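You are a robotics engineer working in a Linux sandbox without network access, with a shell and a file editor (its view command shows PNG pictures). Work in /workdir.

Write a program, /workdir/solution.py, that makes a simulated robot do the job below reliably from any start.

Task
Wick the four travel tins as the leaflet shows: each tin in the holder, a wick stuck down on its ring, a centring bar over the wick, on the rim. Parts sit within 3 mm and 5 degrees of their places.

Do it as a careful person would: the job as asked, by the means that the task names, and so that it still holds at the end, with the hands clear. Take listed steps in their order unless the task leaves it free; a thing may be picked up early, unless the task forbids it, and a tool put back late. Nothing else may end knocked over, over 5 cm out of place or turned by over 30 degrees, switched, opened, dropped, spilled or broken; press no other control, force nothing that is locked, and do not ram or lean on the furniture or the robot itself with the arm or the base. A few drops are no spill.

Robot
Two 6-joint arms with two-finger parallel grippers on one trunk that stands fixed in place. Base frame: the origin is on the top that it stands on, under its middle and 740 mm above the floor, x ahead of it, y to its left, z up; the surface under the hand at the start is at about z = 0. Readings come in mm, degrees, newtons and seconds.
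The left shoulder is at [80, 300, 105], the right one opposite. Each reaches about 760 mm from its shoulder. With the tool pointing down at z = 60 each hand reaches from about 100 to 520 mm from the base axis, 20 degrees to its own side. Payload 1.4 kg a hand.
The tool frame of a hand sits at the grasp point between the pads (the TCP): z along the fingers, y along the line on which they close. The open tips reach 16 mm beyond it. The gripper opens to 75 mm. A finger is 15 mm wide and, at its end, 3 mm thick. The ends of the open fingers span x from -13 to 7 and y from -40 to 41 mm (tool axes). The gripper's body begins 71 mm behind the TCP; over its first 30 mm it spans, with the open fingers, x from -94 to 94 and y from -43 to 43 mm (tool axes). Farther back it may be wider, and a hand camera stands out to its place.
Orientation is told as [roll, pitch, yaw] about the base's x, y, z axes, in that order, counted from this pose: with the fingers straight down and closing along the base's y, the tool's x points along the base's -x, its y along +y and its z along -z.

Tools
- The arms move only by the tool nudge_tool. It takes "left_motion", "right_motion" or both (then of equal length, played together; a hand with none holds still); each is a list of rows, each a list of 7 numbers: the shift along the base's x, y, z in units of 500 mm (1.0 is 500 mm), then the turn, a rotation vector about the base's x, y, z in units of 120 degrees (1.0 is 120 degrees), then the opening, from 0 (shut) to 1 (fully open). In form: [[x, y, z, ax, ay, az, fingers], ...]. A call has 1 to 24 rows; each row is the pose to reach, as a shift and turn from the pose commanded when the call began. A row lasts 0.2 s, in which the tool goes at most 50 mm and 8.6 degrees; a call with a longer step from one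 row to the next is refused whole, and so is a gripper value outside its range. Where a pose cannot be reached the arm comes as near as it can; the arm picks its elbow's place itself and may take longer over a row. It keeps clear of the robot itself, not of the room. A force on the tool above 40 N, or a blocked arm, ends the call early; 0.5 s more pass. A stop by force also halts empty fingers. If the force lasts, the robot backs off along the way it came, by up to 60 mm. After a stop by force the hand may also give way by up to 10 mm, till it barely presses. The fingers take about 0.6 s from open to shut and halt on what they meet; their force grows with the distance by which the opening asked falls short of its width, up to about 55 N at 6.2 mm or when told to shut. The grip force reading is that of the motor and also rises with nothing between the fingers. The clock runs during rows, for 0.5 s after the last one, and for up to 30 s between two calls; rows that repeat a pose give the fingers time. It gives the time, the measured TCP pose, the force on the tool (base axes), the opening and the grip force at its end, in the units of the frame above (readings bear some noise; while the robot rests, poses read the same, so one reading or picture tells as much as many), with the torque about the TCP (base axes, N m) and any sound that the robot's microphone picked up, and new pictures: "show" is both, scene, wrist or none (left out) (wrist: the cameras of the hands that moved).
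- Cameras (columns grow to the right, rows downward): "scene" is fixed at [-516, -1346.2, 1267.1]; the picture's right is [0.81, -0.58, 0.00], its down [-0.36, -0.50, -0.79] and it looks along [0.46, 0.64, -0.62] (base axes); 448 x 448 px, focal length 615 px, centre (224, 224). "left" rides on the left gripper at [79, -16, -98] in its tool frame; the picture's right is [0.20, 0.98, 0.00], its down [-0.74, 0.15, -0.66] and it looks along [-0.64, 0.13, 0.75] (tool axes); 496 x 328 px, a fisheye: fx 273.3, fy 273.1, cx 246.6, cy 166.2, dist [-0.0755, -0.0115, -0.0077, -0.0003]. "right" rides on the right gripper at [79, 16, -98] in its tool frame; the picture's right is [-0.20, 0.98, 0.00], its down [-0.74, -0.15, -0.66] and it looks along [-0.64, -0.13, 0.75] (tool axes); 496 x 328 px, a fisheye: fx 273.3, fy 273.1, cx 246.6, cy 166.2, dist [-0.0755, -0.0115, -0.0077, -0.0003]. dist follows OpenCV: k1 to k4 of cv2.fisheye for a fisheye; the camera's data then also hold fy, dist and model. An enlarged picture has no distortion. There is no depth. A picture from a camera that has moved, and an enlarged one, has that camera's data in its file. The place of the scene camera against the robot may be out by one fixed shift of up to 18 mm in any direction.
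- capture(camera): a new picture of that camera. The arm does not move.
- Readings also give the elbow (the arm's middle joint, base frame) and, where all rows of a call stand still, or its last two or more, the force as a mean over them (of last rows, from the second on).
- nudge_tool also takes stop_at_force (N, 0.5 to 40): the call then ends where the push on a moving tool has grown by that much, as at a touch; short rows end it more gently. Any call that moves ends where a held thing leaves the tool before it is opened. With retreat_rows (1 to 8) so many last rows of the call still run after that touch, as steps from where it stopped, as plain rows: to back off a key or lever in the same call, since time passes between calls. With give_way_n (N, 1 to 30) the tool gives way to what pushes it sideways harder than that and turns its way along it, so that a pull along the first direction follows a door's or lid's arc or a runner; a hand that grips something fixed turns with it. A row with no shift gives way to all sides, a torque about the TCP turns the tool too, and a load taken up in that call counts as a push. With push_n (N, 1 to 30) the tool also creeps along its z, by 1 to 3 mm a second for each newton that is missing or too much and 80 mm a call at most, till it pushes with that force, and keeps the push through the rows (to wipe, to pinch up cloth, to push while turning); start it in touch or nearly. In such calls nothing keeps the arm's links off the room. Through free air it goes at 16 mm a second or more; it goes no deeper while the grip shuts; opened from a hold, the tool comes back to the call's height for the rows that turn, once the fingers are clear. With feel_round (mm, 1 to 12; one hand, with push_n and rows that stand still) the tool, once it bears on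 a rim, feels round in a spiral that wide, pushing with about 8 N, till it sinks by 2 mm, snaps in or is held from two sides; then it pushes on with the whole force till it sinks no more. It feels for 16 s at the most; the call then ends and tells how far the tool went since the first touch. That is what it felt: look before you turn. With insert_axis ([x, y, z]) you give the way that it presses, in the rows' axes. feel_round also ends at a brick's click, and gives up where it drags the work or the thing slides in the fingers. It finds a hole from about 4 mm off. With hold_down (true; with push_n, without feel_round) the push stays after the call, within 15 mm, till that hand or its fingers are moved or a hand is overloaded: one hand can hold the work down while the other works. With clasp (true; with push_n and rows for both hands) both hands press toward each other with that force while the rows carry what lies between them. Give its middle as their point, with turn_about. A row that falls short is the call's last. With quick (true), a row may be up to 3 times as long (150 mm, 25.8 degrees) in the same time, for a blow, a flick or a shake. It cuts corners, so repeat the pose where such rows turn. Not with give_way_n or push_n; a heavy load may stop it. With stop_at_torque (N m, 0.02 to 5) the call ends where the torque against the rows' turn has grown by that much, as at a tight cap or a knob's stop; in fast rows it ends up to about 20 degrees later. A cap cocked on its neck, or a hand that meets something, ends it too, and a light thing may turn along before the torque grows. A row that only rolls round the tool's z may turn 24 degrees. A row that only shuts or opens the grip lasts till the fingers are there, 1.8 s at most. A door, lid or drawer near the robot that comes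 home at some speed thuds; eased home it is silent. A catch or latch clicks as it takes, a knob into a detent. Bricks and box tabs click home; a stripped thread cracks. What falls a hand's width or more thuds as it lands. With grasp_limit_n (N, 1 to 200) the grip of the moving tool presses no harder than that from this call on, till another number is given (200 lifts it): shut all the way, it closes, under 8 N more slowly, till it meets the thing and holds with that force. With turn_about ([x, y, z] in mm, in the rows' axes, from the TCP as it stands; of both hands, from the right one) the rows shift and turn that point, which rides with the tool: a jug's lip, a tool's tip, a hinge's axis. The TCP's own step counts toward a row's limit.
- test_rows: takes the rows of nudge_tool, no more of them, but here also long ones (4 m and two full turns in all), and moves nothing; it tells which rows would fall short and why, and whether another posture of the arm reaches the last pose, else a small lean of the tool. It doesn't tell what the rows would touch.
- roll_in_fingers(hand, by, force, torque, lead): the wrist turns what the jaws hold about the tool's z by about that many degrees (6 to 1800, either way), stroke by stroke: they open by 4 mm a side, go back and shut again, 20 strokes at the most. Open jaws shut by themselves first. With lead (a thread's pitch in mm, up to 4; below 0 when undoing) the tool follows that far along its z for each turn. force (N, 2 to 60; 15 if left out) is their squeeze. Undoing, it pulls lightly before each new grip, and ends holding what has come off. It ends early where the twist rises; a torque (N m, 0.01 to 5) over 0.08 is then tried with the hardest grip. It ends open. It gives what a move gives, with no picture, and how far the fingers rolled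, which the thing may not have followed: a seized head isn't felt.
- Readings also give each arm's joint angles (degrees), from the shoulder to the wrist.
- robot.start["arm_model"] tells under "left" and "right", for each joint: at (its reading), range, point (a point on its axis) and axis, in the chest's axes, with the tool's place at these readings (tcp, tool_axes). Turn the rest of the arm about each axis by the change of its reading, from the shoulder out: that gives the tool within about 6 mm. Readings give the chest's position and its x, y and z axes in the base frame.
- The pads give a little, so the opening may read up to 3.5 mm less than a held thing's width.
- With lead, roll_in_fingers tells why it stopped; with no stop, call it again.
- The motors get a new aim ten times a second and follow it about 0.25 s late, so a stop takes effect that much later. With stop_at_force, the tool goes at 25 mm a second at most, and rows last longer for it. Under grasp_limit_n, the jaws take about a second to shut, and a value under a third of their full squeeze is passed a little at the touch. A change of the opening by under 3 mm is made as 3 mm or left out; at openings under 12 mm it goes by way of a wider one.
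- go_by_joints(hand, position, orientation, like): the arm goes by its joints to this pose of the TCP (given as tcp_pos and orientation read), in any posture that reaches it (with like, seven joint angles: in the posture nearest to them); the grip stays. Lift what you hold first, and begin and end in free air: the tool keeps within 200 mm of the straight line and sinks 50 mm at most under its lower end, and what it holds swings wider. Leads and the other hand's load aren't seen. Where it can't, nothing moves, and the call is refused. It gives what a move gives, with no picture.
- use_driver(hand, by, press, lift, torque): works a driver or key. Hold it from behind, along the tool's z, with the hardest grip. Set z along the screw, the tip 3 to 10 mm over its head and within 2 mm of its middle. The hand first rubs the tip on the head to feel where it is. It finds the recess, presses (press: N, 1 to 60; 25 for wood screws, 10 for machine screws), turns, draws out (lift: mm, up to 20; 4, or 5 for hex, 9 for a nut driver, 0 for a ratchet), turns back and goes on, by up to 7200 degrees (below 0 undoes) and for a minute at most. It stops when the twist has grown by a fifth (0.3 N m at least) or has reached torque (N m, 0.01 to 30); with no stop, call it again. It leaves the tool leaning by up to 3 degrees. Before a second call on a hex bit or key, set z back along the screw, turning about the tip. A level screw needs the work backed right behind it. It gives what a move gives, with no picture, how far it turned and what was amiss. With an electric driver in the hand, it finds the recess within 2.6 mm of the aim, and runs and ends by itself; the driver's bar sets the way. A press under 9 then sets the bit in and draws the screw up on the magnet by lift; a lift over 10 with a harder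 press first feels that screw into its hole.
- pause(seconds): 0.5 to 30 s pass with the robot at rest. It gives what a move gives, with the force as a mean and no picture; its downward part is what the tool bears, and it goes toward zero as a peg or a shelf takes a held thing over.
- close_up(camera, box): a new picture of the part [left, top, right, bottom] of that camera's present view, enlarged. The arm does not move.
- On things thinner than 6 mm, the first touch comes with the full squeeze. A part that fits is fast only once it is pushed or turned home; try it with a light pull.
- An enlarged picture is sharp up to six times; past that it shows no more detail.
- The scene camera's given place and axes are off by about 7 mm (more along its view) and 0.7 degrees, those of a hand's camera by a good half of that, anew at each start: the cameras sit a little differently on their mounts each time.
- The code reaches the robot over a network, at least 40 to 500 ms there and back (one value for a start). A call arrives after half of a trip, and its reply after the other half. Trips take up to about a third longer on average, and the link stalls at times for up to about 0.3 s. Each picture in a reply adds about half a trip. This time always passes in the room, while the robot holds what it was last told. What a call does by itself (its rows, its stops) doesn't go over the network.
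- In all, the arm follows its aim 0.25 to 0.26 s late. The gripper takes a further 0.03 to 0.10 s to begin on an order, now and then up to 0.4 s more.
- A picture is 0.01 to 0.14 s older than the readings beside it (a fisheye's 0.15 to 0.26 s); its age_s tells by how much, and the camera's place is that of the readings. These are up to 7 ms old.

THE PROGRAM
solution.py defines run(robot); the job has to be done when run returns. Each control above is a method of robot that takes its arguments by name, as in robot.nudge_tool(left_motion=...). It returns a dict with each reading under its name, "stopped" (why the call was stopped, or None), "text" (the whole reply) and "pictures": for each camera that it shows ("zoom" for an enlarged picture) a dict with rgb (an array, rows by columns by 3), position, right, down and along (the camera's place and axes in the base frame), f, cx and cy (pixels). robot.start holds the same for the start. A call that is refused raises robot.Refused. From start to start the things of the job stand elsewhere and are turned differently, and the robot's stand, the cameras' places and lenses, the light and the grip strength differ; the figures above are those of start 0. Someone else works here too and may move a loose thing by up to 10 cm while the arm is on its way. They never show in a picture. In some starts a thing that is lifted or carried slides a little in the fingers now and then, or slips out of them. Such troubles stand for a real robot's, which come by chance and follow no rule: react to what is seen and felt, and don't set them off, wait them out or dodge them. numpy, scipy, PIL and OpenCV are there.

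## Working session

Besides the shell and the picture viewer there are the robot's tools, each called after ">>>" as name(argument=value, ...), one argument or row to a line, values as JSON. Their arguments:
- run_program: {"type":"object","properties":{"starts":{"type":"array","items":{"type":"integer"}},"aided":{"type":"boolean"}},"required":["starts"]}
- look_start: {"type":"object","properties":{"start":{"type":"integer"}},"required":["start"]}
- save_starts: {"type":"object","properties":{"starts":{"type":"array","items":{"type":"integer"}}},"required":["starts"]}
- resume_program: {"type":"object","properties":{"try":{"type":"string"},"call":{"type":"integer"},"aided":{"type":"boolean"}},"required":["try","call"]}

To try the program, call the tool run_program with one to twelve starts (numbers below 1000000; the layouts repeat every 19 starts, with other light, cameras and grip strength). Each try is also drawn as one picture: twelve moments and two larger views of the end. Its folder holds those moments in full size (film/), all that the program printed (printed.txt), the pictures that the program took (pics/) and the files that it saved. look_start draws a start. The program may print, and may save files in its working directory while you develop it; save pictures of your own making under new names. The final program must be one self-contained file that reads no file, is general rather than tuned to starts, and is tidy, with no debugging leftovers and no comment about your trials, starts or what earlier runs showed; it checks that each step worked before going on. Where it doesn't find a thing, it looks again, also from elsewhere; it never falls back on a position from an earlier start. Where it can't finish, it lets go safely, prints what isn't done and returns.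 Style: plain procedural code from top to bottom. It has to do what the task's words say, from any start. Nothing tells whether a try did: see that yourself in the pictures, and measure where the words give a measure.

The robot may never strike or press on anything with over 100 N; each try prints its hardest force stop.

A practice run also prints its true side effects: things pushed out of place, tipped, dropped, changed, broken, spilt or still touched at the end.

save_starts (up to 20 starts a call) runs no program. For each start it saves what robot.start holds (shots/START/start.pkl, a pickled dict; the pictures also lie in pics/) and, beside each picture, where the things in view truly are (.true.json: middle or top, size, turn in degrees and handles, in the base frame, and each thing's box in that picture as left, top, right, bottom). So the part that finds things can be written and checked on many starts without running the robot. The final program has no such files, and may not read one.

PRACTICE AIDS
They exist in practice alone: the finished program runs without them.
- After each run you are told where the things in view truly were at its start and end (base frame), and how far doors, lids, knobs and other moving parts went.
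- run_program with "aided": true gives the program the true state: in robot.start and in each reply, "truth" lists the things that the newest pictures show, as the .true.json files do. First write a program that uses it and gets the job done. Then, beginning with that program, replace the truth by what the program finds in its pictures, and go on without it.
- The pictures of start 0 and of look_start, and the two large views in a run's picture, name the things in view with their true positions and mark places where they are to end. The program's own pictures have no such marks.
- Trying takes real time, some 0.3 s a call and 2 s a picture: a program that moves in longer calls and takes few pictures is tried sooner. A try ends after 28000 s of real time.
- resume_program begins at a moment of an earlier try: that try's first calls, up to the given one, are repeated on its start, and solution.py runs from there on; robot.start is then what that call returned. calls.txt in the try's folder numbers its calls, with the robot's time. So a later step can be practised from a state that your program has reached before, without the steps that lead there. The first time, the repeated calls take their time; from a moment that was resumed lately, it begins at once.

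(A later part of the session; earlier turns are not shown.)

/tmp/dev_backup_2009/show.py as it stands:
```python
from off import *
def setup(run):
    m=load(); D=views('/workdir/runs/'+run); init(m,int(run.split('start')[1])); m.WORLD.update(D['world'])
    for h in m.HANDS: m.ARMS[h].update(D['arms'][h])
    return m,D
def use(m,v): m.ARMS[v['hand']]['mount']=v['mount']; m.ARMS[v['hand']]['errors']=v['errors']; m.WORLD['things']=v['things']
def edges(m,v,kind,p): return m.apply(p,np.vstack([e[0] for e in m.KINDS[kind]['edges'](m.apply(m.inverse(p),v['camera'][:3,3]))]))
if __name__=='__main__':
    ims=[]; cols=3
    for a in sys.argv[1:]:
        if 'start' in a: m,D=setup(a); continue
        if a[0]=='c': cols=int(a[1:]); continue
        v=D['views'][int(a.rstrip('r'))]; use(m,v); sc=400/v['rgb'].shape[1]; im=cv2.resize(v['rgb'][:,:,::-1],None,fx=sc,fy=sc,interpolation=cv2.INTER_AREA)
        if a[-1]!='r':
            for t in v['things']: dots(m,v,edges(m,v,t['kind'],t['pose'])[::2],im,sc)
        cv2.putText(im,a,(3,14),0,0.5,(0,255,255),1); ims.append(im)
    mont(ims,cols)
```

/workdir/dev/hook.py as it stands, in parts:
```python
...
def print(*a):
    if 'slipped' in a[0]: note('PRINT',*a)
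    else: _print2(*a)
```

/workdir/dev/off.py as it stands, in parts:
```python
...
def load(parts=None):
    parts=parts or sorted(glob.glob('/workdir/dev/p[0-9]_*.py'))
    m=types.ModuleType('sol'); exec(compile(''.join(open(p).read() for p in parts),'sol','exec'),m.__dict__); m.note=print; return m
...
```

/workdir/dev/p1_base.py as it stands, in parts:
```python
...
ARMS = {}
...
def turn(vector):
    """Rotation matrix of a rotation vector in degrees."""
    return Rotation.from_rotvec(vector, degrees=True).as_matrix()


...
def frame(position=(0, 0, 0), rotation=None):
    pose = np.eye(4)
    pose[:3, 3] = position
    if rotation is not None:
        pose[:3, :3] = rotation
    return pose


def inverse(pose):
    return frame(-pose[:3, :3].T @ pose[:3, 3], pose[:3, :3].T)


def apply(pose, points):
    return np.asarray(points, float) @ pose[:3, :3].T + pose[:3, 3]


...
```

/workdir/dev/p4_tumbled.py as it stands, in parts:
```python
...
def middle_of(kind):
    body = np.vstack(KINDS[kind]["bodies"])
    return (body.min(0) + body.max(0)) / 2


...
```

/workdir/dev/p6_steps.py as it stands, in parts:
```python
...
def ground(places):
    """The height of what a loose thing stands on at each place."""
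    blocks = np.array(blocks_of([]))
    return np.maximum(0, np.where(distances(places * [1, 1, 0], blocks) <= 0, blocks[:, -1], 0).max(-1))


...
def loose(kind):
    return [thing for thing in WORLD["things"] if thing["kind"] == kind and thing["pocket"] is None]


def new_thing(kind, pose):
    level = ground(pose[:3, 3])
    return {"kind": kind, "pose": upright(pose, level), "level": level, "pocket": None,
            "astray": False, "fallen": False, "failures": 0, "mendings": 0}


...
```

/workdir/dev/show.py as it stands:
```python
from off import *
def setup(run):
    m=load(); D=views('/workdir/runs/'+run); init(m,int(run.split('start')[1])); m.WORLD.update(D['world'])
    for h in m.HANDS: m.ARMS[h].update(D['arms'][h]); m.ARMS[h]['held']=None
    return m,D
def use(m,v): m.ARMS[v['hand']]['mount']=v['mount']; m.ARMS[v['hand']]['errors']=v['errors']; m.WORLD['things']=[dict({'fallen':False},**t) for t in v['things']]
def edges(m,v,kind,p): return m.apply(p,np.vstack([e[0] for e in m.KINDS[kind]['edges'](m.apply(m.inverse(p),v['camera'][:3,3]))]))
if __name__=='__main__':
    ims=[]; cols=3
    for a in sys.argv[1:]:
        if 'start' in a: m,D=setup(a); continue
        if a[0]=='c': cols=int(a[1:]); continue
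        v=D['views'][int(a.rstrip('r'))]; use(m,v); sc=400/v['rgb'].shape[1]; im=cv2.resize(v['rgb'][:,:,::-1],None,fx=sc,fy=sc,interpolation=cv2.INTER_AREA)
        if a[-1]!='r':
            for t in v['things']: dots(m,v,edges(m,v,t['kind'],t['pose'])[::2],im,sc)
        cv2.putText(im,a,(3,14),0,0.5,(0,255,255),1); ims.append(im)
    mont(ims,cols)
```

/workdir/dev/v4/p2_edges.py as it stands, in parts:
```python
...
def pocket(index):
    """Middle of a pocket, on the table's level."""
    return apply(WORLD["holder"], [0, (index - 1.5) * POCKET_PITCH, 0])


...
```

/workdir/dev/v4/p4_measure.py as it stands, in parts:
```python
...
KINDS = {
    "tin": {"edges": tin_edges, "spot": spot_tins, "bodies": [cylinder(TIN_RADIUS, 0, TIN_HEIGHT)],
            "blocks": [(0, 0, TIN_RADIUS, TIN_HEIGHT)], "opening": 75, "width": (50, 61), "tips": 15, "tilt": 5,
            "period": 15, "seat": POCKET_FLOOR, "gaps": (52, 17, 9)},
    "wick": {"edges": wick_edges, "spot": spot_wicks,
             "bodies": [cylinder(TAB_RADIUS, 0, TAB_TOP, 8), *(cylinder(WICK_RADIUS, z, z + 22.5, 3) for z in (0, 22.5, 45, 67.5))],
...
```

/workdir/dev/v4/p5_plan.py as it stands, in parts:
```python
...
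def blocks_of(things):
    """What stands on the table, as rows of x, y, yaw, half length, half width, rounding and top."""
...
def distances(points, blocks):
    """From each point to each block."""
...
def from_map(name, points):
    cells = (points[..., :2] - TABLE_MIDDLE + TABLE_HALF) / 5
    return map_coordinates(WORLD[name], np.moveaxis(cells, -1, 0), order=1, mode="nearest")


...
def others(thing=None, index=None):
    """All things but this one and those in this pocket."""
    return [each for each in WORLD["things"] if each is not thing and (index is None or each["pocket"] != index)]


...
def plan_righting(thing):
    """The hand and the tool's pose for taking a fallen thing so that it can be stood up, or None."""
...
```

>>> run_program(
  starts=[114,115,116,117,118,119,120,121,122,123,124,125],
  aided=true,
)

```text
start 114: the program ran to its end; ended at 627 s after 413 calls; force stops 0; side effects: none; picture: runs/023_start114/film.png
truly, at the start (base frame, mm): travel tin middle [214.0, 223.0, 19.0], turned -63.0 degrees; tabbed wick middle [441.0, -93.0, 51.0], turned 92.0 degrees; centring bar middle [459.0, -623.0, 11.0], turned 170.0 degrees; travel tin middle [413.0, 194.0, 19.0], turned -127.0 degrees; tabbed wick middle [442.0, -141.0, 51.0], turned 92.0 degrees; centring bar middle [238.0, -425.0, 11.0], turned 106.0 degrees; travel tin middle [340.0, 74.0, 19.0], turned -80.0 degrees; tabbed wick middle [444.0, -189.0, 51.0], turned 92.0 degrees; centring bar middle [336.0, -545.0, 11.0], turned 11.0 degrees; travel tin middle [149.0, -71.0, 19.0], turned 65.0 degrees; tabbed wick middle [445.0, -237.0, 51.0], turned 92.0 degrees; centring bar middle [397.0, -415.0, 11.0], turned -85.0 degrees; wick plate middle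 [438.0, -166.0, 3.0], turned -88.0 degrees; leaflet middle [585.0, -175.0, 133.0], turned -90.0 degrees; wick spool middle [630.0, 325.0, 40.0], turned 90.0 degrees; lid carton middle [630.0, -655.0, 40.0], turned -97.0 degrees
truly, at the end (base frame, mm): travel tin middle [320.0, -39.0, 25.0], turned -108.0 degrees; tabbed wick middle [320.0, -129.0, 55.0], turned 60.0 degrees; centring bar middle [321.0, -310.0, 48.0], turned -180.0 degrees; travel tin middle [320.0, -129.0, 25.0], turned -173.0 degrees; tabbed wick middle [320.0, -221.0, 55.0], turned 42.0 degrees; centring bar middle [319.0, -129.0, 48.0], turned 180.0 degrees; travel tin middle [320.0, -221.0, 25.0], turned -110.0 degrees; tabbed wick middle [320.0, -40.0, 55.0], turned 72.0 degrees; centring bar middle [319.0, -221.0, 48.0], turned 0.0 degrees; travel tin middle [320.0, -309.0, 25.0], turned -10.0 degrees; tabbed wick middle [320.0, -310.0, 55.0], turned 92.0 degrees; centring bar middle [319.0, -40.0, 48.0], turned 0.0 degrees
413 All four tins are wicked.
clock 627.2 calls 413 views 108 cpu 67

start 115: the program ran to its end; ended at 617 s after 368 calls; force stops 0; side effects: none; picture: runs/023_start115/film.png
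truly, at the start (base frame, mm): travel tin middle [203.0, -156.0, 19.0], turned -9.0 degrees; tabbed wick middle [472.0, 15.0, 51.0], turned 82.0 degrees; centring bar middle [419.0, -464.0, 11.0], turned -137.0 degrees; travel tin middle [443.0, 111.0, 19.0], turned -106.0 degrees; tabbed wick middle [465.0, -32.0, 51.0], turned 82.0 degrees; centring bar middle [446.0, -230.0, 11.0], turned -168.0 degrees; travel tin middle [218.0, 61.0, 19.0], turned -129.0 degrees; tabbed wick middle [457.0, -80.0, 51.0], turned 82.0 degrees; centring bar middle [217.0, -370.0, 11.0], turned -27.0 degrees; travel tin middle [402.0, 245.0, 19.0], turned -31.0 degrees; tabbed wick middle [450.0, -127.0, 51.0], turned 82.0 degrees; centring bar middle [360.0, -341.0, 11.0], turned -31.0 degrees; wick plate middle [456.0, -55.0, 3.0], turned -98.0 degrees; wick spool middle [630.0, 425.0, 40.0], turned 90.0 degrees; leaflet middle [619.0, -75.0, 133.0], turned -90.0 degrees; lid carton middle [630.0, -555.0, 40.0], turned -97.0 degrees
truly, at the end (base frame, mm): travel tin middle [319.0, -120.0, 25.0], turned -26.0 degrees; tabbed wick middle [322.0, 60.0, 55.0], turned 51.0 degrees; centring bar middle [320.0, -121.0, 48.0], turned 180.0 degrees; travel tin middle [321.0, 60.0, 25.0], turned -108.0 degrees; tabbed wick middle [321.0, -29.0, 55.0], turned 77.0 degrees; centring bar middle [321.0, 59.0, 48.0], turned -180.0 degrees; travel tin middle [319.0, -210.0, 25.0], turned -161.0 degrees; tabbed wick middle [321.0, -210.0, 55.0], turned 47.0 degrees; centring bar middle [320.0, -211.0, 48.0], turned 0.0 degrees; travel tin middle [320.0, -29.0, 25.0], turned -62.0 degrees; tabbed wick middle [320.0, -120.0, 55.0], turned 61.0 degrees; centring bar middle [320.0, -30.0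, 48.0], turned 0.0 degrees
368 All four tins are wicked.
clock 617.1 calls 368 views 100 cpu 59

start 116: the program ran to its end; ended at 516 s after 375 calls; force stops 0; side effects: none; picture: runs/023_start116/film.png
truly, at the start (base frame, mm): travel tin middle [142.0, -25.0, 19.0], turned 116.0 degrees; tabbed wick middle [461.0, -101.0, 51.0], turned 95.0 degrees; centring bar middle [439.0, -406.0, 11.0], turned 82.0 degrees; travel tin middle [443.0, 40.0, 19.0], turned -58.0 degrees; tabbed wick middle [466.0, -149.0, 51.0], turned 95.0 degrees; centring bar middle [458.0, -318.0, 11.0], turned -16.0 degrees; travel tin middle [362.0, 157.0, 19.0], turned -124.0 degrees; tabbed wick middle [470.0, -197.0, 51.0], turned 95.0 degrees; centring bar middle [415.0, -572.0, 11.0], turned -53.0 degrees; travel tin middle [534.0, 152.0, 19.0], turned 80.0 degrees; tabbed wick middle [474.0, -245.0, 51.0], turned 95.0 degrees; centring bar middle [156.0, -571.0, 11.0], turned 93.0 degrees; wick plate middle [463.0, -174.0, 3.0], turned -85.0 degrees; wick spool middle [630.0, 325.0, 40.0], turned 90.0 degrees; leaflet middle [619.0, -175.0, 133.0], turned -90.0 degrees; lid carton middle [630.0, -655.0, 40.0], turned -97.0 degrees
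truly, at the end (base frame, mm): travel tin middle [319.0, -310.0, 25.0], turned 56.0 degrees; tabbed wick middle [319.0, -129.0, 55.0], turned 64.0 degrees; centring bar middle [320.0, -129.0, 48.0], turned 180.0 degrees; travel tin middle [320.0, -221.0, 25.0], turned -59.0 degrees; tabbed wick middle [318.0, -310.0, 55.0], turned 32.0 degrees; centring bar middle [318.0, -310.0, 48.0], turned 0.0 degrees; travel tin middle [320.0, -39.0, 25.0], turned -154.0 degrees; tabbed wick middle [319.0, -221.0, 55.0], turned 48.0 degrees; centring bar middle [320.0, -39.0, 48.0], turned 0.0 degrees; travel tin middle [320.0, -129.0, 25.0], turned 36.0 degrees; tabbed wick middle [321.0, -39.0, 55.0], turned 142.0 degrees; centring bar middle [319.0, -220.0, 48.0], turned 180.0 degrees
375 All four tins are wicked.
clock 515.6 calls 375 views 99 cpu 60

start 117: the program ran to its end; ended at 566 s after 389 calls; force stops 0; side effects: none; picture: runs/023_start117/film.png
truly, at the start (base frame, mm): travel tin middle [349.0, 197.0, 19.0], turned -94.0 degrees; tabbed wick middle [471.0, -111.0, 51.0], turned 73.0 degrees; centring bar middle [454.0, -626.0, 11.0], turned -78.0 degrees; travel tin middle [126.0, -88.0, 19.0], turned -22.0 degrees; tabbed wick middle [457.0, -157.0, 51.0], turned 73.0 degrees; centring bar middle [465.0, -442.0, 11.0], turned 84.0 degrees; travel tin middle [327.0, 79.0, 19.0], turned -89.0 degrees; tabbed wick middle [443.0, -203.0, 51.0], turned 73.0 degrees; centring bar middle [225.0, -546.0, 11.0], turned -54.0 degrees; travel tin middle [243.0, 105.0, 19.0], turned 100.0 degrees; tabbed wick middle [428.0, -249.0, 51.0], turned 73.0 degrees; centring bar middle [310.0, -598.0, 11.0], turned 4.0 degrees; wick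 plate middle [445.0, -179.0, 3.0], turned -107.0 degrees; wick spool middle [630.0, 325.0, 40.0], turned 90.0 degrees; leaflet middle [619.0, -175.0, 133.0], turned -90.0 degrees; lid carton middle [630.0, -655.0, 40.0], turned -97.0 degrees
truly, at the end (base frame, mm): travel tin middle [320.0, -39.0, 25.0], turned -139.0 degrees; tabbed wick middle [319.0, -129.0, 55.0], turned 26.0 degrees; centring bar middle [319.0, -311.0, 48.0], turned 0.0 degrees; travel tin middle [319.0, -220.0, 25.0], turned -10.0 degrees; tabbed wick middle [320.0, -40.0, 55.0], turned 72.0 degrees; centring bar middle [320.0, -129.0, 48.0], turned -180.0 degrees; travel tin middle [320.0, -129.0, 25.0], turned -75.0 degrees; tabbed wick middle [319.0, -220.0, 55.0], turned 40.0 degrees; centring bar middle [318.0, -219.0, 48.0], turned 0.0 degrees; travel tin middle [320.0, -310.0, 25.0], turned 25.0 degrees; tabbed wick middle [319.0, -310.0, 55.0], turned 29.0 degrees; centring bar middle [321.0, -40.0, 48.0], turned 0.0 degrees; wick plate middle [445.0, -178.0, 3.0], turned -107.0 degrees
389 All four tins are wicked.
clock 565.5 calls 389 views 107 cpu 65

start 118: the program ran to its end; ended at 483 s after 405 calls; force stops 0; side effects: none; picture: runs/023_start118/film.png
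truly, at the start (base frame, mm): travel tin middle [325.0, 254.0, 19.0], turned 13.0 degrees; tabbed wick middle [446.0, -116.0, 51.0], turned 93.0 degrees; centring bar middle [349.0, -421.0, 11.0], turned 179.0 degrees; travel tin middle [471.0, 48.0, 19.0], turned -101.0 degrees; tabbed wick middle [449.0, -164.0, 51.0], turned 93.0 degrees; centring bar middle [538.0, -472.0, 11.0], turned 14.0 degrees; travel tin middle [337.0, 78.0, 19.0], turned -131.0 degrees; tabbed wick middle [451.0, -212.0, 51.0], turned 93.0 degrees; centring bar middle [475.0, -449.0, 11.0], turned 93.0 degrees; travel tin middle [213.0, -37.0, 19.0], turned -79.0 degrees; tabbed wick middle [454.0, -260.0, 51.0], turned 93.0 degrees; centring bar middle [352.0, -519.0, 11.0], turned 15.0 degrees; wick plate middle [445.0, -188.0, 3.0], turned -87.0 degrees; leaflet middle [619.0, -175.0, 133.0], turned -90.0 degrees; wick spool middle [630.0, 325.0, 40.0], turned 90.0 degrees; lid carton middle [630.0, -655.0, 40.0], turned -97.0 degrees
truly, at the end (base frame, mm): travel tin middle [320.0, -40.0, 25.0], turned -29.0 degrees; tabbed wick middle [319.0, -311.0, 55.0], turned 34.0 degrees; centring bar middle [320.0, -128.0, 48.0], turned -180.0 degrees; travel tin middle [320.0, -129.0, 25.0], turned -143.0 degrees; centring bar middle [320.0, -310.0, 48.0], turned 0.0 degrees; travel tin middle [321.0, -220.0, 25.0], turned -145.0 degrees; tabbed wick middle [321.0, -220.0, 55.0], turned 46.0 degrees; centring bar middle [321.0, -220.0, 48.0], turned 180.0 degrees; travel tin middle [320.0, -310.0, 25.0], turned -137.0 degrees; tabbed wick middle [320.0, -40.0, 55.0], turned 140.0 degrees; centring bar middle [319.0, -40.0, 48.0], turned 0.0 degrees
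405 All four tins are wicked.
clock 482.9 calls 405 views 105 cpu 65

start 119: the program ran to its end; ended at 859 s after 553 calls; force stops 0; side effects: none; picture: runs/023_start119/film.png
truly, at the start (base frame, mm): travel tin middle [507.0, 197.0, 19.0], turned -133.0 degrees; tabbed wick middle [454.0, -31.0, 51.0], turned 99.0 degrees; centring bar middle [356.0, -536.0, 11.0], turned -172.0 degrees; travel tin middle [427.0, 106.0, 19.0], turned -81.0 degrees; tabbed wick middle [462.0, -79.0, 51.0], turned 99.0 degrees; centring bar middle [421.0, -677.0, 11.0], turned -102.0 degrees; travel tin middle [314.0, 166.0, 19.0], turned -156.0 degrees; tabbed wick middle [470.0, -126.0, 51.0], turned 99.0 degrees; centring bar middle [281.0, -639.0, 11.0], turned 112.0 degrees; travel tin middle [212.0, -8.0, 19.0], turned -19.0 degrees; tabbed wick middle [478.0, -173.0, 51.0], turned 99.0 degrees; centring bar middle [440.0, -403.0, 11.0], turned 126.0 degrees; wick plate middle [461.0, -103.0, 3.0], turned -81.0 degrees; wick spool middle [630.0, 325.0, 40.0], turned 90.0 degrees; leaflet middle [619.0, -175.0, 133.0], turned -90.0 degrees; lid carton middle [630.0, -655.0, 40.0], turned -97.0 degrees
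truly, at the end (base frame, mm): travel tin middle [320.0, -129.0, 25.0], turned -179.0 degrees; tabbed wick middle [322.0, -40.0, 55.0], turned 83.0 degrees; centring bar middle [319.0, -219.0, 48.0], turned -180.0 degrees; travel tin middle [320.0, -40.0, 25.0], turned -113.0 degrees; tabbed wick middle [320.0, -310.0, 55.0], turned 56.0 degrees; centring bar middle [321.0, -40.0, 48.0], turned 2.0 degrees; travel tin middle [319.0, -220.0, 25.0], turned -173.0 degrees; tabbed wick middle [321.0, -130.0, 55.0], turned 65.0 degrees; centring bar middle [321.0, -129.0, 48.0], turned 180.0 degrees; travel tin middle [320.0, -309.0, 25.0], turned -80.0 degrees; centring bar middle [320.0, -309.0, 48.0], turned 180.0 degrees
288 Trying again: the bar slipped out of the fingers.
317 Trying again: the bar slipped out of the fingers.
412 Trying again: the bar slipped out of the fingers.
499 Trying again: the bar slipped out of the fingers.
553 All four tins are wicked.
clock 859.1 calls 553 views 152 cpu 137

start 120: the program ran to its end; ended at 571 s after 403 calls; force stops 0; side effects: none; picture: runs/023_start120/film.png
truly, at the start (base frame, mm): travel tin middle [336.0, 178.0, 19.0], turned -39.0 degrees; tabbed wick middle [470.0, -112.0, 51.0], turned 83.0 degrees; centring bar middle [352.0, -635.0, 11.0], turned 111.0 degrees; travel tin middle [557.0, 160.0, 19.0], turned 62.0 degrees; tabbed wick middle [464.0, -160.0, 51.0], turned 83.0 degrees; centring bar middle [251.0, -643.0, 11.0], turned -173.0 degrees; travel tin middle [452.0, 1.0, 19.0], turned -73.0 degrees; tabbed wick middle [459.0, -208.0, 51.0], turned 83.0 degrees; centring bar middle [337.0, -465.0, 11.0], turned 140.0 degrees; travel tin middle [204.0, -19.0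, 19.0], turned 85.0 degrees; tabbed wick middle [453.0, -255.0, 51.0], turned 83.0 degrees; centring bar middle [508.0, -525.0, 11.0], turned 12.0 degrees; wick plate middle [457.0, -183.0, 3.0], turned -97.0 degrees; leaflet middle [619.0, -175.0, 133.0], turned -90.0 degrees; wick spool middle [630.0, 325.0, 40.0], turned 90.0 degrees; lid carton middle [630.0, -655.0, 40.0], turned -97.0 degrees
truly, at the end (base frame, mm): travel tin middle [320.0, -39.0, 25.0], turned -69.0 degrees; tabbed wick middle [320.0, -130.0, 55.0], turned 54.0 degrees; centring bar middle [319.0, -130.0, 48.0], turned -180.0 degrees; travel tin middle [320.0, -130.0, 25.0], turned 17.0 degrees; tabbed wick middle [320.0, -310.0, 55.0], turned 41.0 degrees; centring bar middle [321.0, -219.0, 48.0], turned -180.0 degrees; travel tin middle [320.0, -310.0, 25.0], turned -152.0 degrees; tabbed wick middle [320.0, -219.0, 55.0], turned 40.0 degrees; centring bar middle [321.0, -40.0, 48.0], turned -180.0 degrees; travel tin middle [320.0, -220.0, 25.0], turned 40.0 degrees; tabbed wick middle [320.0, -41.0, 55.0], turned 86.0 degrees; centring bar middle [320.0, -311.0, 48.0], turned 0.0 degrees
403 All four tins are wicked.
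clock 570.7 calls 403 views 103 cpu 61

start 121: the program ran to its end; ended at 595 s after 385 calls; force stops 0; side effects: none; picture: runs/023_start121/film.png
truly, at the start (base frame, mm): travel tin middle [197.0, -82.0, 19.0], turned 67.0 degrees; tabbed wick middle [469.0, -95.0, 51.0], turned 89.0 degrees; centring bar middle [487.0, -450.0, 11.0], turned 77.0 degrees; travel tin middle [407.0, 151.0, 19.0], turned 50.0 degrees; tabbed wick middle [468.0, -143.0, 51.0], turned 89.0 degrees; centring bar middle [351.0, -430.0, 11.0], turned 173.0 degrees; travel tin middle [415.0, 50.0, 19.0], turned 6.0 degrees; tabbed wick middle [467.0, -191.0, 51.0], turned 89.0 degrees; centring bar middle [405.0, -531.0, 11.0], turned -165.0 degrees; travel tin middle [410.0, 261.0, 19.0], turned 39.0 degrees; tabbed wick middle [466.0, -239.0, 51.0], turned 89.0 degrees; centring bar middle [171.0, -208.0, 11.0], turned -42.0 degrees; wick plate middle [463.0, -167.0, 3.0], turned -91.0 degrees; leaflet middle [619.0, -175.0, 133.0], turned -90.0 degrees; wick spool middle [630.0, 325.0, 40.0], turned 90.0 degrees; lid carton middle [630.0, -655.0, 40.0], turned -97.0 degrees
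truly, at the end (base frame, mm): travel tin middle [320.0, -310.0, 25.0], turned 7.0 degrees; tabbed wick middle [321.0, -40.0, 55.0], turned 72.0 degrees; centring bar middle [321.0, -40.0, 48.0], turned 180.0 degrees; travel tin middle [321.0, -130.0, 25.0], turned 19.0 degrees; tabbed wick middle [320.0, -130.0, 55.0], turned 48.0 degrees; centring bar middle [318.0, -219.0, 48.0], turned 180.0 degrees; travel tin middle [319.0, -220.0, 25.0], turned 6.0 degrees; tabbed wick middle [319.0, -220.0, 55.0], turned 42.0 degrees; centring bar middle [319.0, -130.0, 48.0], turned -180.0 degrees; travel tin middle [321.0, -40.0, 25.0], turned -5.0 degrees; tabbed wick middle [320.0, -309.0, 55.0], turned 89.0 degrees; centring bar middle [319.0, -309.0, 48.0], turned 0.0 degrees
337 Trying again: the bar is not where it was.
385 All four tins are wicked.
clock 594.5 calls 385 views 107 cpu 73

start 122: the program ran to its end; ended at 632 s after 421 calls; force stops 0; side effects: none; picture: runs/023_start122/film.png
truly, at the start (base frame, mm): travel tin middle [137.0, -59.0, 19.0], turned 167.0 degrees; tabbed wick middle [463.0, -143.0, 51.0], turned 91.0 degrees; centring bar middle [445.0, -412.0, 11.0], turned -18.0 degrees; travel tin middle [378.0, 87.0, 19.0], turned 75.0 degrees; tabbed wick middle [463.0, -191.0, 51.0], turned 91.0 degrees; centring bar middle [399.0, -277.0, 11.0], turned 92.0 degrees; travel tin middle [507.0, 210.0, 19.0], turned 62.0 degrees; tabbed wick middle [464.0, -239.0, 51.0], turned 91.0 degrees; centring bar middle [283.0, -423.0, 11.0], turned -137.0 degrees; travel tin middle [233.0, 81.0, 19.0], turned 86.0 degrees; tabbed wick middle [465.0, -287.0, 51.0], turned 91.0 degrees; centring bar middle [184.0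, -526.0, 11.0], turned 78.0 degrees; wick plate middle [459.0, -215.0, 3.0], turned -89.0 degrees; wick spool middle [630.0, 325.0, 40.0], turned 90.0 degrees; leaflet middle [612.0, -156.0, 133.0], turned -90.0 degrees; lid carton middle [630.0, -655.0, 40.0], turned -97.0 degrees
truly, at the end (base frame, mm): travel tin middle [321.0, -310.0, 25.0], turned 120.0 degrees; tabbed wick middle [320.0, -310.0, 55.0], turned 17.0 degrees; centring bar middle [320.0, -220.0, 48.0], turned 0.0 degrees; travel tin middle [320.0, -40.0, 25.0], turned 43.0 degrees; tabbed wick middle [320.0, -40.0, 55.0], turned 73.0 degrees; centring bar middle [320.0, -40.0, 48.0], turned -180.0 degrees; travel tin middle [320.0, -130.0, 25.0], turned 18.0 degrees; tabbed wick middle [321.0, -131.0, 55.0], turned 72.0 degrees; centring bar middle [320.0, -131.0, 48.0], turned -180.0 degrees; travel tin middle [321.0, -220.0, 25.0], turned 110.0 degrees; tabbed wick middle [319.0, -220.0, 55.0], turned 101.0 degrees; centring bar middle [321.0, -311.0, 48.0], turned -180.0 degrees; mould tube middle [340.0, 810.0, 45.0], turned 90.0 degrees; wick plate middle [459.0, -215.0, 3.0], turned -89.0 degrees; mould tube middle [408.0, 845.0, 45.0], turned 90.0 degrees
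70 Trying again: the tin slipped out of the fingers.
421 All four tins are wicked.
clock 631.6 calls 421 views 112 cpu 77

start 123: the program ran to its end; ended at 587 s after 385 calls; force stops 0; side effects: none; picture: runs/023_start123/film.png
truly, at the start (base frame, mm): travel tin middle [183.0, -130.0, 19.0], turned 104.0 degrees; tabbed wick middle [434.0, -92.0, 51.0], turned 98.0 degrees; centring bar middle [271.0, -563.0, 11.0], turned 55.0 degrees; travel tin middle [174.0, 213.0, 19.0], turned 7.0 degrees; tabbed wick middle [440.0, -140.0, 51.0], turned 98.0 degrees; centring bar middle [423.0, -490.0, 11.0], turned 58.0 degrees; travel tin middle [204.0, 68.0, 19.0], turned 69.0 degrees; tabbed wick middle [447.0, -188.0, 51.0], turned 98.0 degrees; centring bar middle [437.0, -362.0, 11.0], turned -127.0 degrees; travel tin middle [313.0, 210.0, 19.0], turned 48.0 degrees; tabbed wick middle [454.0, -235.0, 51.0], turned 98.0 degrees; centring bar middle [178.0, -268.0, 11.0], turned 152.0 degrees; wick plate middle [439.0, -164.0, 3.0], turned -82.0 degrees; leaflet middle [611.0, -181.0, 133.0], turned -89.0 degrees; wick spool middle [630.0, 325.0, 40.0], turned 90.0 degrees; lid carton middle [630.0, -655.0, 40.0], turned -97.0 degrees
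truly, at the end (base frame, mm): travel tin middle [319.0, -310.0, 25.0], turned -3.0 degrees; tabbed wick middle [319.0, -129.0, 55.0], turned 58.0 degrees; centring bar middle [318.0, -219.0, 48.0], turned 180.0 degrees; travel tin middle [319.0, -40.0, 25.0], turned -70.0 degrees; tabbed wick middle [319.0, -220.0, 55.0], turned 46.0 degrees; centring bar middle [318.0, -130.0, 48.0], turned 0.0 degrees; travel tin middle [319.0, -220.0, 25.0], turned 6.0 degrees; tabbed wick middle [318.0, -40.0, 55.0], turned 79.0 degrees; centring bar middle [319.0, -40.0, 48.0], turned 180.0 degrees; travel tin middle [320.0, -129.0, 25.0], turned 16.0 degrees; tabbed wick middle [318.0, -310.0, 55.0], turned 53.0 degrees; centring bar middle [319.0, -309.0, 48.0], turned -180.0 degrees
240 Trying again: the wick slipped out of the fingers.
385 All four tins are wicked.
clock 587.0 calls 385 views 108 cpu 75

start 124: the program ran to its end; ended at 839 s after 496 calls; force stops 0; side effects: none; picture: runs/023_start124/film.png
truly, at the start (base frame, mm): travel tin middle [143.0, 488.0, 19.0], turned -33.0 degrees; tabbed wick middle [371.0, 129.0, 51.0], turned 93.0 degrees; centring bar middle [111.0, 111.0, 11.0], turned -103.0 degrees; travel tin middle [3.0, 136.0, 19.0], turned -116.0 degrees; tabbed wick middle [374.0, 81.0, 51.0], turned 93.0 degrees; centring bar middle [344.0, -223.0, 11.0], turned -55.0 degrees; travel tin middle [345.0, 293.0, 19.0], turned -56.0 degrees; tabbed wick middle [376.0, 33.0, 51.0], turned 93.0 degrees; centring bar middle [295.0, 165.0, 11.0], turned 98.0 degrees; travel tin middle [288.0, 498.0, 19.0], turned 168.0 degrees; tabbed wick middle [379.0, -15.0, 51.0], turned 93.0 degrees; centring bar middle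 [356.0, -131.0, 11.0], turned -39.0 degrees; lid carton middle [530.0, -355.0, 40.0], turned -97.0 degrees; leaflet middle [519.0, 125.0, 133.0], turned -90.0 degrees; wick plate middle [370.0, 57.0, 3.0], turned -87.0 degrees; wick spool middle [530.0, 625.0, 40.0], turned 90.0 degrees
truly, at the end (base frame, mm): travel tin middle [220.0, 260.0, 25.0], turned -80.0 degrees; tabbed wick middle [221.0, 170.0, 55.0], turned 102.0 degrees; centring bar middle [220.0, 170.0, 48.0], turned 0.0 degrees; travel tin middle [220.0, 81.0, 25.0], turned 167.0 degrees; tabbed wick middle [221.0, 82.0, 55.0], turned 103.0 degrees; centring bar middle [220.0, 80.0, 48.0], turned 0.0 degrees; travel tin middle [220.0, -10.0, 25.0], turned -118.0 degrees; tabbed wick middle [220.0, -11.0, 55.0], turned 102.0 degrees; centring bar middle [219.0, 260.0, 48.0], turned -1.0 degrees; travel tin middle [220.0, 170.0, 25.0], turned 74.0 degrees; tabbed wick middle [220.0, 260.0, 55.0], turned -147.0 degrees; centring bar middle [221.0, -10.0, 48.0], turned 1.0 degrees; lid carton middle [530.0, -355.0, 40.0], turned -97.0 degrees; wick spool middle [530.0, 625.0, 40.0], turned 90.0 degrees
truly, parts that move: kettle switch turns from 0 (shut) to 14 (open) degrees: 0 at the start, 0 to 0 on the way, 0 at the end
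70 Trying again: the tin slipped out of the fingers.
93 Trying again: the tin is not where it was.
496 All four tins are wicked.
clock 838.5 calls 496 views 126 cpu 102

start 125: the program ran to its end; ended at 517 s after 390 calls; force stops 0; side effects: none; picture: runs/023_start125/film.png
truly, at the start (base frame, mm): travel tin middle [136.0, 73.0, 19.0], turned -114.0 degrees; tabbed wick middle [470.0, -57.0, 51.0], turned 79.0 degrees; centring bar middle [339.0, -458.0, 11.0], turned 171.0 degrees; travel tin middle [557.0, 113.0, 19.0], turned -158.0 degrees; tabbed wick middle [461.0, -104.0, 51.0], turned 79.0 degrees; centring bar middle [222.0, -436.0, 11.0], turned -151.0 degrees; travel tin middle [360.0, 175.0, 19.0], turned -170.0 degrees; tabbed wick middle [451.0, -151.0, 51.0], turned 79.0 degrees; centring bar middle [434.0, -312.0, 11.0], turned 33.0 degrees; travel tin middle [240.0, 57.0, 19.0], turned 56.0 degrees; tabbed wick middle [442.0, -198.0, 51.0], turned 79.0 degrees; centring bar middle [364.0, -579.0, 11.0], turned 78.0 degrees; wick plate middle [451.0, -127.0, 3.0], turned -101.0 degrees; leaflet middle [619.0, -175.0, 133.0], turned -90.0 degrees; wick spool middle [630.0, 325.0, 40.0], turned 90.0 degrees; lid carton middle [630.0, -655.0, 40.0], turned -97.0 degrees
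truly, at the end (base frame, mm): travel tin middle [320.0, -219.0, 25.0], turned 173.0 degrees; tabbed wick middle [319.0, -41.0, 55.0], turned 65.0 degrees; centring bar middle [320.0, -310.0, 48.0], turned 180.0 degrees; travel tin middle [320.0, -129.0, 25.0], turned -172.0 degrees; tabbed wick middle [320.0, -219.0, 55.0], turned 50.0 degrees; centring bar middle [321.0, -219.0, 48.0], turned -179.0 degrees; travel tin middle [319.0, -40.0, 25.0], turned 162.0 degrees; tabbed wick middle [321.0, -311.0, 55.0], turned 34.0 degrees; centring bar middle [321.0, -130.0, 48.0], turned 0.0 degrees; travel tin middle [319.0, -311.0, 25.0], turned -47.0 degrees; tabbed wick middle [321.0, -129.0, 55.0], turned 64.0 degrees; centring bar middle [319.0, -39.0, 48.0], turned 180.0 degrees
390 All four tins are wicked.
clock 516.6 calls 390 views 103 cpu 62
```

```bash
cd /workdir/dev; sed -n '/^2[67][0-9] /,$p' ../runs/023_start119/notes.txt | grep -E "PLAN|PRINT|sighted|examined|RIGHT|shift|reached|release|sits|size_up" | sed -E 's/array//g; s/ +/ /g' | cut -c1-150; python3 - <<'EOF'
import pickle
D=pickle.load(open('../runs/023_start119/log.pkl','rb'))
for n in (288,317,412,499):
    for k in range(n-4,n+1):
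        name,a,r=D['log'][k-1]
        h='left' if 'left_motion' in a else 'right'
        print(k,name,len(a.get(h+'_motion',[])),r.get(h+'_tcp_pos'),r.get(h+'_opening'),r.get(h+'_finger_force'),r.get('stopped'))
    print()
EOF
```

```text
261 v77 t380 size_up 0.91 [-0.2 0.8 0.1 0.2 0.2 -0.1]
278 v80 t402 sits 0.84 [ 1.1 0.5 -0. ] 0.50 0
278 v80 t402 PLAN bar right [ 244. -642.] 180 6 [ 301.6 -140. ] 2
281 v81 t409 size_up 0.92 [ 2.1 -5.1 1.9 -0.7 0.4 -3.5]
284 v82 t413 size_up 0.95 [-1. -3.5 -1.3 -1.2 0.3 0. ]
288 v82 t420 PRINT Trying again: the bar slipped out of the fingers.
299 v86 t435 sighted bar 131.91 [ 232. -627.6 9.7]
308 v90 t455 examined bar 219.31 [ 231.7 -626.6 10.1] 86.06 3.32
308 v90 t455 RIGHT bar ('right', ([ 244.9, -626.9, 23. ]), [-0.12, 0.07, -0.99], ([-0.3, -2. , 14. ]))
312 v91 t466 shift [1.5 0. 0. ] 203.49
314 v91 t469 reached [-0.6 -0.6 -0.3 0.1 0. 0. ]
317 v91 t473 PRINT Trying again: the bar slipped out of the fingers.
329 v95 t490 sighted bar 116.04 [ 309.8 -641.6 10.9]
338 v99 t508 examined bar 230.32 [ 310.7 -642. 10.7] 93.10 4.71
338 v99 t508 RIGHT bar ('right', ([ 286.9, -638.7, 18.9]), [-0.54, -0.08, -0.83], ([ 0. , -0.9, 18.5]))
343 v100 t522 shift [0. 0. 0.] 197.90
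347 v100 t527 reached [-1.3 -1.1 -0.3 -0.1 0.3 -0.4]
350 v100 t532 release [ 182. -555.3 37.3] [-0.39, -0.03, 0.92] [0.63, -0.21, -0.75]
366 v104 t557 sighted bar 165.55 [ 187.2 -559.2 0.6]
377 v108 t578 examined bar 223.93 [ 186. -559.2 1.4] 0.28 0.06
377 v108 t578 PLAN bar right [ 408. -412.] 180 6 [ 295.3 -319.9] 0
380 v109 t589 size_up 0.98 [ 5. -6. -2. -0.6 -0.3 -2.3]
381 v110 t589 size_up 0.92 [-0.3 0.3 0.5 -0.5 0.3 0.2]
384 v111 t594 size_up 0.98 [ 1.6 -1.9 -2.8 -0.7 -0.2 -0.1]
402 v114 t618 sits 0.87 [ 0.2 -0.2 -0.2] 0.71 -0.19
402 v114 t618 PLAN bar right [ 320. -544.] 0 6 [ 298.4 -230. ] 1
406 v115 t624 size_up 0.92 [ 3.8 -2.6 0.1 -0.2 0. -0.3]
409 v116 t628 size_up 0.96 [ 1.7 -1. -1.9 -0.1 -0.4 0.2]
412 v116 t634 PRINT Trying again: the bar slipped out of the fingers.
423 v120 t649 sighted bar 147.11 [ 299.1 -531.5 1.1]
432 v124 t668 examined bar 225.82 [ 299.7 -531.3 1.7] 2.07 0.41
432 v124 t668 PLAN bar right [ 299.7 -531.3] 0 17 [ 298.4 -230. ] 1
435 v125 t681 size_up 0.82 [ 1.8 -0.6 -1.5 -0.1 -0.6 0.3]
438 v126 t685 size_up 0.86 [ 1. 0.6 -1.8 0.1 -0.7 0.4]
457 v129 t709 sits 0.88 [-0.9 0.6 -0.1] 0.79 0.20
457 v129 t709 PLAN bar right [ 380. -684.] 225 23 [304.7 -50.1] 3
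461 v130 t716 size_up 0.96 [ 5.9 -7.9 -1.2 -1. -0.6 -2.6]
462 v131 t716 size_up 0.98 [-0.6 -0. -1.4 -1. -0.4 -0.2]
465 v132 t720 size_up 0.92 [ 1.1 -1.4 -0.8 0.1 -0.8 1. ]
488 v136 t751 sits 0.90 [-0. -0.1 -0.1] 1.25 1.79
488 v136 t751 PLAN bar right [ 186. -559.2] 180 6 [ 301.6 -140. ] 2
491 v137 t757 size_up 1.00 [ 1.1 -0.5 0.4 -0.8 -0.1 0.8]
494 v138 t761 size_up 0.97 [-0.8 -1.4 -0.1 -1. -0.1 0.3]
499 v138 t769 PRINT Trying again: the bar slipped out of the fingers.
513 v142 t789 sighted bar 125.74 [ 204.1 -497.5 2.6]
524 v146 t812 examined bar 225.24 [ 204.9 -497.7 2.1] 1.57 1.49
524 v146 t812 PLAN bar right [ 204.9 -497.7] 180 6 [ 301.6 -140. ] 2
527 v147 t822 size_up 0.92 [ 1.4 -0.4 2. -0.6 0.5 0.3]
530 v148 t826 size_up 0.98 [-1. -2.2 -0.7 -1.2 0.6 -0. ]
550 v151 t852 sits 0.86 [ 1. 0.1 -0.3] 0.64 0.06
553 v151 t859 PRINT All four tins are wicked.
284 close_up 0 None None None None
285 nudge_tool 1 [289.5, -620.5, 18.8] 35.8 0.0 None
286 nudge_tool 2 [290.4, -621.5, 19.1] 17.0 28.8 None
287 nudge_tool 3 [287.6, -618.8, 71.6] 17.0 29.0 None
288 nudge_tool 3 [264.1, -583.2, 148.0] 2.0 0.0 stopped in row 3 (right hand): the held thing left the tool; the commanded pose is now the measured one

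313 nudge_tool 1 [290.9, -595.8, 47.0] 36.0 0.1 None
314 nudge_tool 1 [290.9, -598.8, 21.1] 36.0 0.1 None
315 nudge_tool 2 [290.9, -599.0, 20.7] 14.8 30.6 None
316 nudge_tool 1 [290.8, -600.9, 32.7] 14.8 30.7 None
317 nudge_tool 3 [290.6, -599.4, 78.0] 0.0 39.5 stopped in row 3 (right hand): the held thing left the tool; the commanded pose is now the measured one

408 nudge_tool 2 [359.2, -523.1, 20.8] 36.0 0.1 None
409 close_up 0 None None None None
410 nudge_tool 2 [359.1, -523.0, 20.1] 17.0 27.6 None
411 nudge_tool 3 [355.0, -521.6, 71.2] 17.0 27.3 None
412 nudge_tool 3 [316.6, -492.7, 147.7] 0.0 22.0 stopped in row 3 (right hand): the held thing left the tool; the commanded pose is now the measured one

495 nudge_tool 1 [227.6, -532.6, 18.7] 35.5 0.1 None
496 nudge_tool 2 [227.8, -532.1, 18.8] 17.0 27.3 None
497 nudge_tool 3 [224.7, -525.0, 70.7] 17.0 27.5 None
498 nudge_tool 3 [205.0, -497.1, 146.8] 17.0 27.5 None
499 nudge_tool 13 [281.1, -431.0, 151.2] 0.0 21.1 stopped in row 4 (right hand): the held thing left the tool; the commanded pose is now the measured one
```

```bash
cd /workdir/dev; mkdir -p v5; cp p[0-9]_*.py v5/; cat f7.py; cat c17.py
```

```text
from f3 import *
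def go(a):
    run,rec=a; m,D=prep(run); t=rec['true']; kind=rec['kind']; V=[D['views'][i] for i in rec['close']]; use(m,V[0])
    p,s=m.find_lying(V,kind,t['mine'],25); th=dict(m.new_thing(kind,p),pose=p,fallen=True); m.WORLD['things'].append(th)
    t0=time.time(); plan=m.plan_righting(th); out=f"{run[-2:]}/{rec['views'][0]} {kind} t{t['tilt']} s{s:.0f} "
    if not plan: return out+'NO PLAN'
    hand,tool=plan; th['grip']=m.inverse(tool)@p; m.ARMS[hand]['held']=th; rel=m.best_release(hand); m.ARMS[hand]['held']=None; q=rel@th['grip']
    low=m.apply(q,np.vstack(m.KINDS[kind]['bodies']))[:,2].min(); d=lambda v:np.degrees(np.arcsin(v[:2])).round()
    return out+f"{hand} take{d(tool[2])} pad{m.apply(m.inverse(p)@tool,[0,0,10]).round()} rel{d(rel[2])} at{rel[:3,3].round()} lean {np.degrees(np.arccos(min(1,q[2,2]))):.0f} drop {low:.0f} margin {m.posture(hand,rel)[1].round()} {time.time()-t0:.1f}s"
with Pool(2) as P: print('\n'.join(P.map(go,[(r,c) for r,c in cases('020') if c["close"] and c["kind"] in sys.argv[1]],chunksize=5)))
from show import *
from multiprocessing import Pool
import os
def one(run):
    m,D=setup(run); W=m.WORLD; W['things']=[dict(t) for t in D['views'][26]['things']]; out=[]; m.note=lambda *a:None
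    for kind in m.KINDS:
        for _ in range(8):
            P=[i for i in range(4) if kind not in m.in_pocket(i)]
            if not P: break
            pl=m.plan_transfer(kind,m.loose(kind),P) if m.loose(kind) else None
            if pl is None: out.append(kind+' NO PLAN'); break
            h,t,tu,ti,pose,i=pl
            c=m.grip_costs(h,kind,t['pose'],m.others(t))[tu//15,list(m.TILTS).index(ti)]
            if c>22 or i is None: out.append(f"{kind} {h[0]} {t['pose'][:2,3].round()} {tu} {ti} ->{i} c{round(c)}")
            t['pose']=pose; t['pocket']=i
    return run[-2:]+' '+'; '.join(out)
runs={int(r.split('start')[1])%19:os.path.basename(r) for r in sorted(glob.glob('../runs/01[56]*'))}
with Pool(os.cpu_count()) as p:
    for l in p.map(one,runs.values()): print(l)
```

```bash
cd /workdir/dev; export OMP_NUM_THREADS=1 OPENBLAS_NUM_THREADS=1; cat > c19.py <<'EOF'
from show import *
from multiprocessing import Pool
import os
def rest(m,kind,how,xy,yaw):
    R=m.turn([0,0,yaw])@m.turn([how,0,0]); B=np.vstack(m.KINDS[kind]['bodies'])
    p=m.frame([0,0,0],R); c=R@m.middle_of(kind); p[:2,3]=xy-c[:2]; p[2,3]=m.ground(np.r_[xy,0.])-(B@R.T)[:,2].min(); return p
def one(a):
    run,kind,how=a; m,D=setup(run); W=m.WORLD; m.note=lambda *a:None; rng=np.random.default_rng(1); out=[]
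    for h in m.HANDS: m.ARMS[h]['tried']={k:[] for k in m.KINDS}
    V=[v for v in D['views'] if sum(t['kind']==kind and t['pocket'] is not None for t in v['things'])==2]
    base=[dict(t) for t in V[-1]['things']]
    first=[t for t in D['views'][26]['things'] if t['kind']==kind]
    while len(out)<14:
        W['things']=[dict(t) for t in base]; W['things']=m.others(m.loose(kind)[0])
        s=rng.uniform(); xy=first[rng.integers(4)]['pose'][:2,3]*s+(1-s)*m.pocket(rng.integers(4))[:2]+rng.normal(size=2)*35
        p=rest(m,kind,how,xy,rng.uniform(0,360)); B=m.apply(p,np.vstack(m.KINDS[kind]['bodies']))
        if m.distances(B+[0,0,1],m.blocks_of(W['things'])).min()<0 or len(set(m.ground(B).round()))>1 or m.from_map('clutter',B).min()<0: continue
        th=dict(m.new_thing(kind,p),pose=p,fallen=True); W['things'].append(th)
        gap=m.distances(B*[1,1,0],m.blocks_of(m.others(th))).min()
        out.append((m.plan_righting(th) is not None,round(gap),m.apply(m.inverse(W['holder']),np.r_[xy,0])[:2].round().tolist()))
    return kind,how,out
if __name__=='__main__':
    runs=['023_start114','023_start115','023_start120','023_start124']
    C=[(r,k,h) for k,h in (('bar',90),('bar',180),('wick',94),('tin',90),('tin',180)) if k in sys.argv[1] for r in runs]
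    with Pool(2) as P: R=P.map(one,C)
    for key in dict.fromkeys(r[:2] for r in R):
        O=[o for r in R if r[:2]==key for o in r[2]]
        print(key,sum(o[0] for o in O),'of',len(O),'no plan:',sorted(o[1:] for o in O if not o[0]))
EOF
time python3 c19.py barwicktin
```

```text
('bar', 90) 49 of 56 no plan: [(0, [92.0, -152.0]), (2, [-59.0, -108.0]), (3, [61.0, -122.0]), (4, [63.0, -75.0]), (9, [-65.0, -125.0]), (10, [-66.0, -29.0]), (10, [69.0, -125.0])]
('bar', 180) 53 of 56 no plan: [(3, [-59.0, -108.0]), (11, [-65.0, -125.0]), (13, [-66.0, -29.0])]
('wick', 94) 47 of 56 no plan: [(0, [3.0, -85.0]), (0, [58.0, 115.0]), (1, [58.0, 45.0]), (1, [60.0, 28.0]), (2, [152.0, -75.0]), (4, [57.0, 149.0]), (6, [58.0, 138.0]), (10, [60.0, -41.0]), (12, [61.0, -46.0])]
('tin', 90) 56 of 56 no plan: []
('tin', 180) 56 of 56 no plan: []
real	0m25.906s
user	0m49.489s
sys	0m0.751s
```

```bash
cd /workdir/dev; export OMP_NUM_THREADS=1 OPENBLAS_NUM_THREADS=1; sed -e 's/m.note=lambda \*a:None;/m.note=lambda *a:None; m.KINDS["bar"]["opening"]=OB; m.KINDS["wick"]["opening"]=OW;/' -e 's/^import os/import os; OB,OW=int(sys.argv[2]),int(sys.argv[3])/' c19.py > c20.py; python3 c20.py barwick 26 13;  python3 c20.py barwick 22 8
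```

```text
('bar', 90) 50 of 56 no plan: [(0, [92.0, -152.0]), (2, [-59.0, -108.0]), (3, [61.0, -122.0]), (4, [63.0, -75.0]), (9, [-65.0, -125.0]), (10, [-66.0, -29.0])]
('bar', 180) 55 of 56 no plan: [(3, [-59.0, -108.0])]
('wick', 94) 54 of 56 no plan: [(1, [58.0, 45.0]), (2, [152.0, -75.0])]
('bar', 90) 50 of 56 no plan: [(0, [92.0, -152.0]), (2, [-59.0, -108.0]), (3, [61.0, -122.0]), (4, [63.0, -75.0]), (9, [-65.0, -125.0]), (10, [-66.0, -29.0])]
('bar', 180) 56 of 56 no plan: []
('wick', 94) 54 of 56 no plan: [(1, [58.0, 45.0]), (3, [82.0, -70.0])]
```

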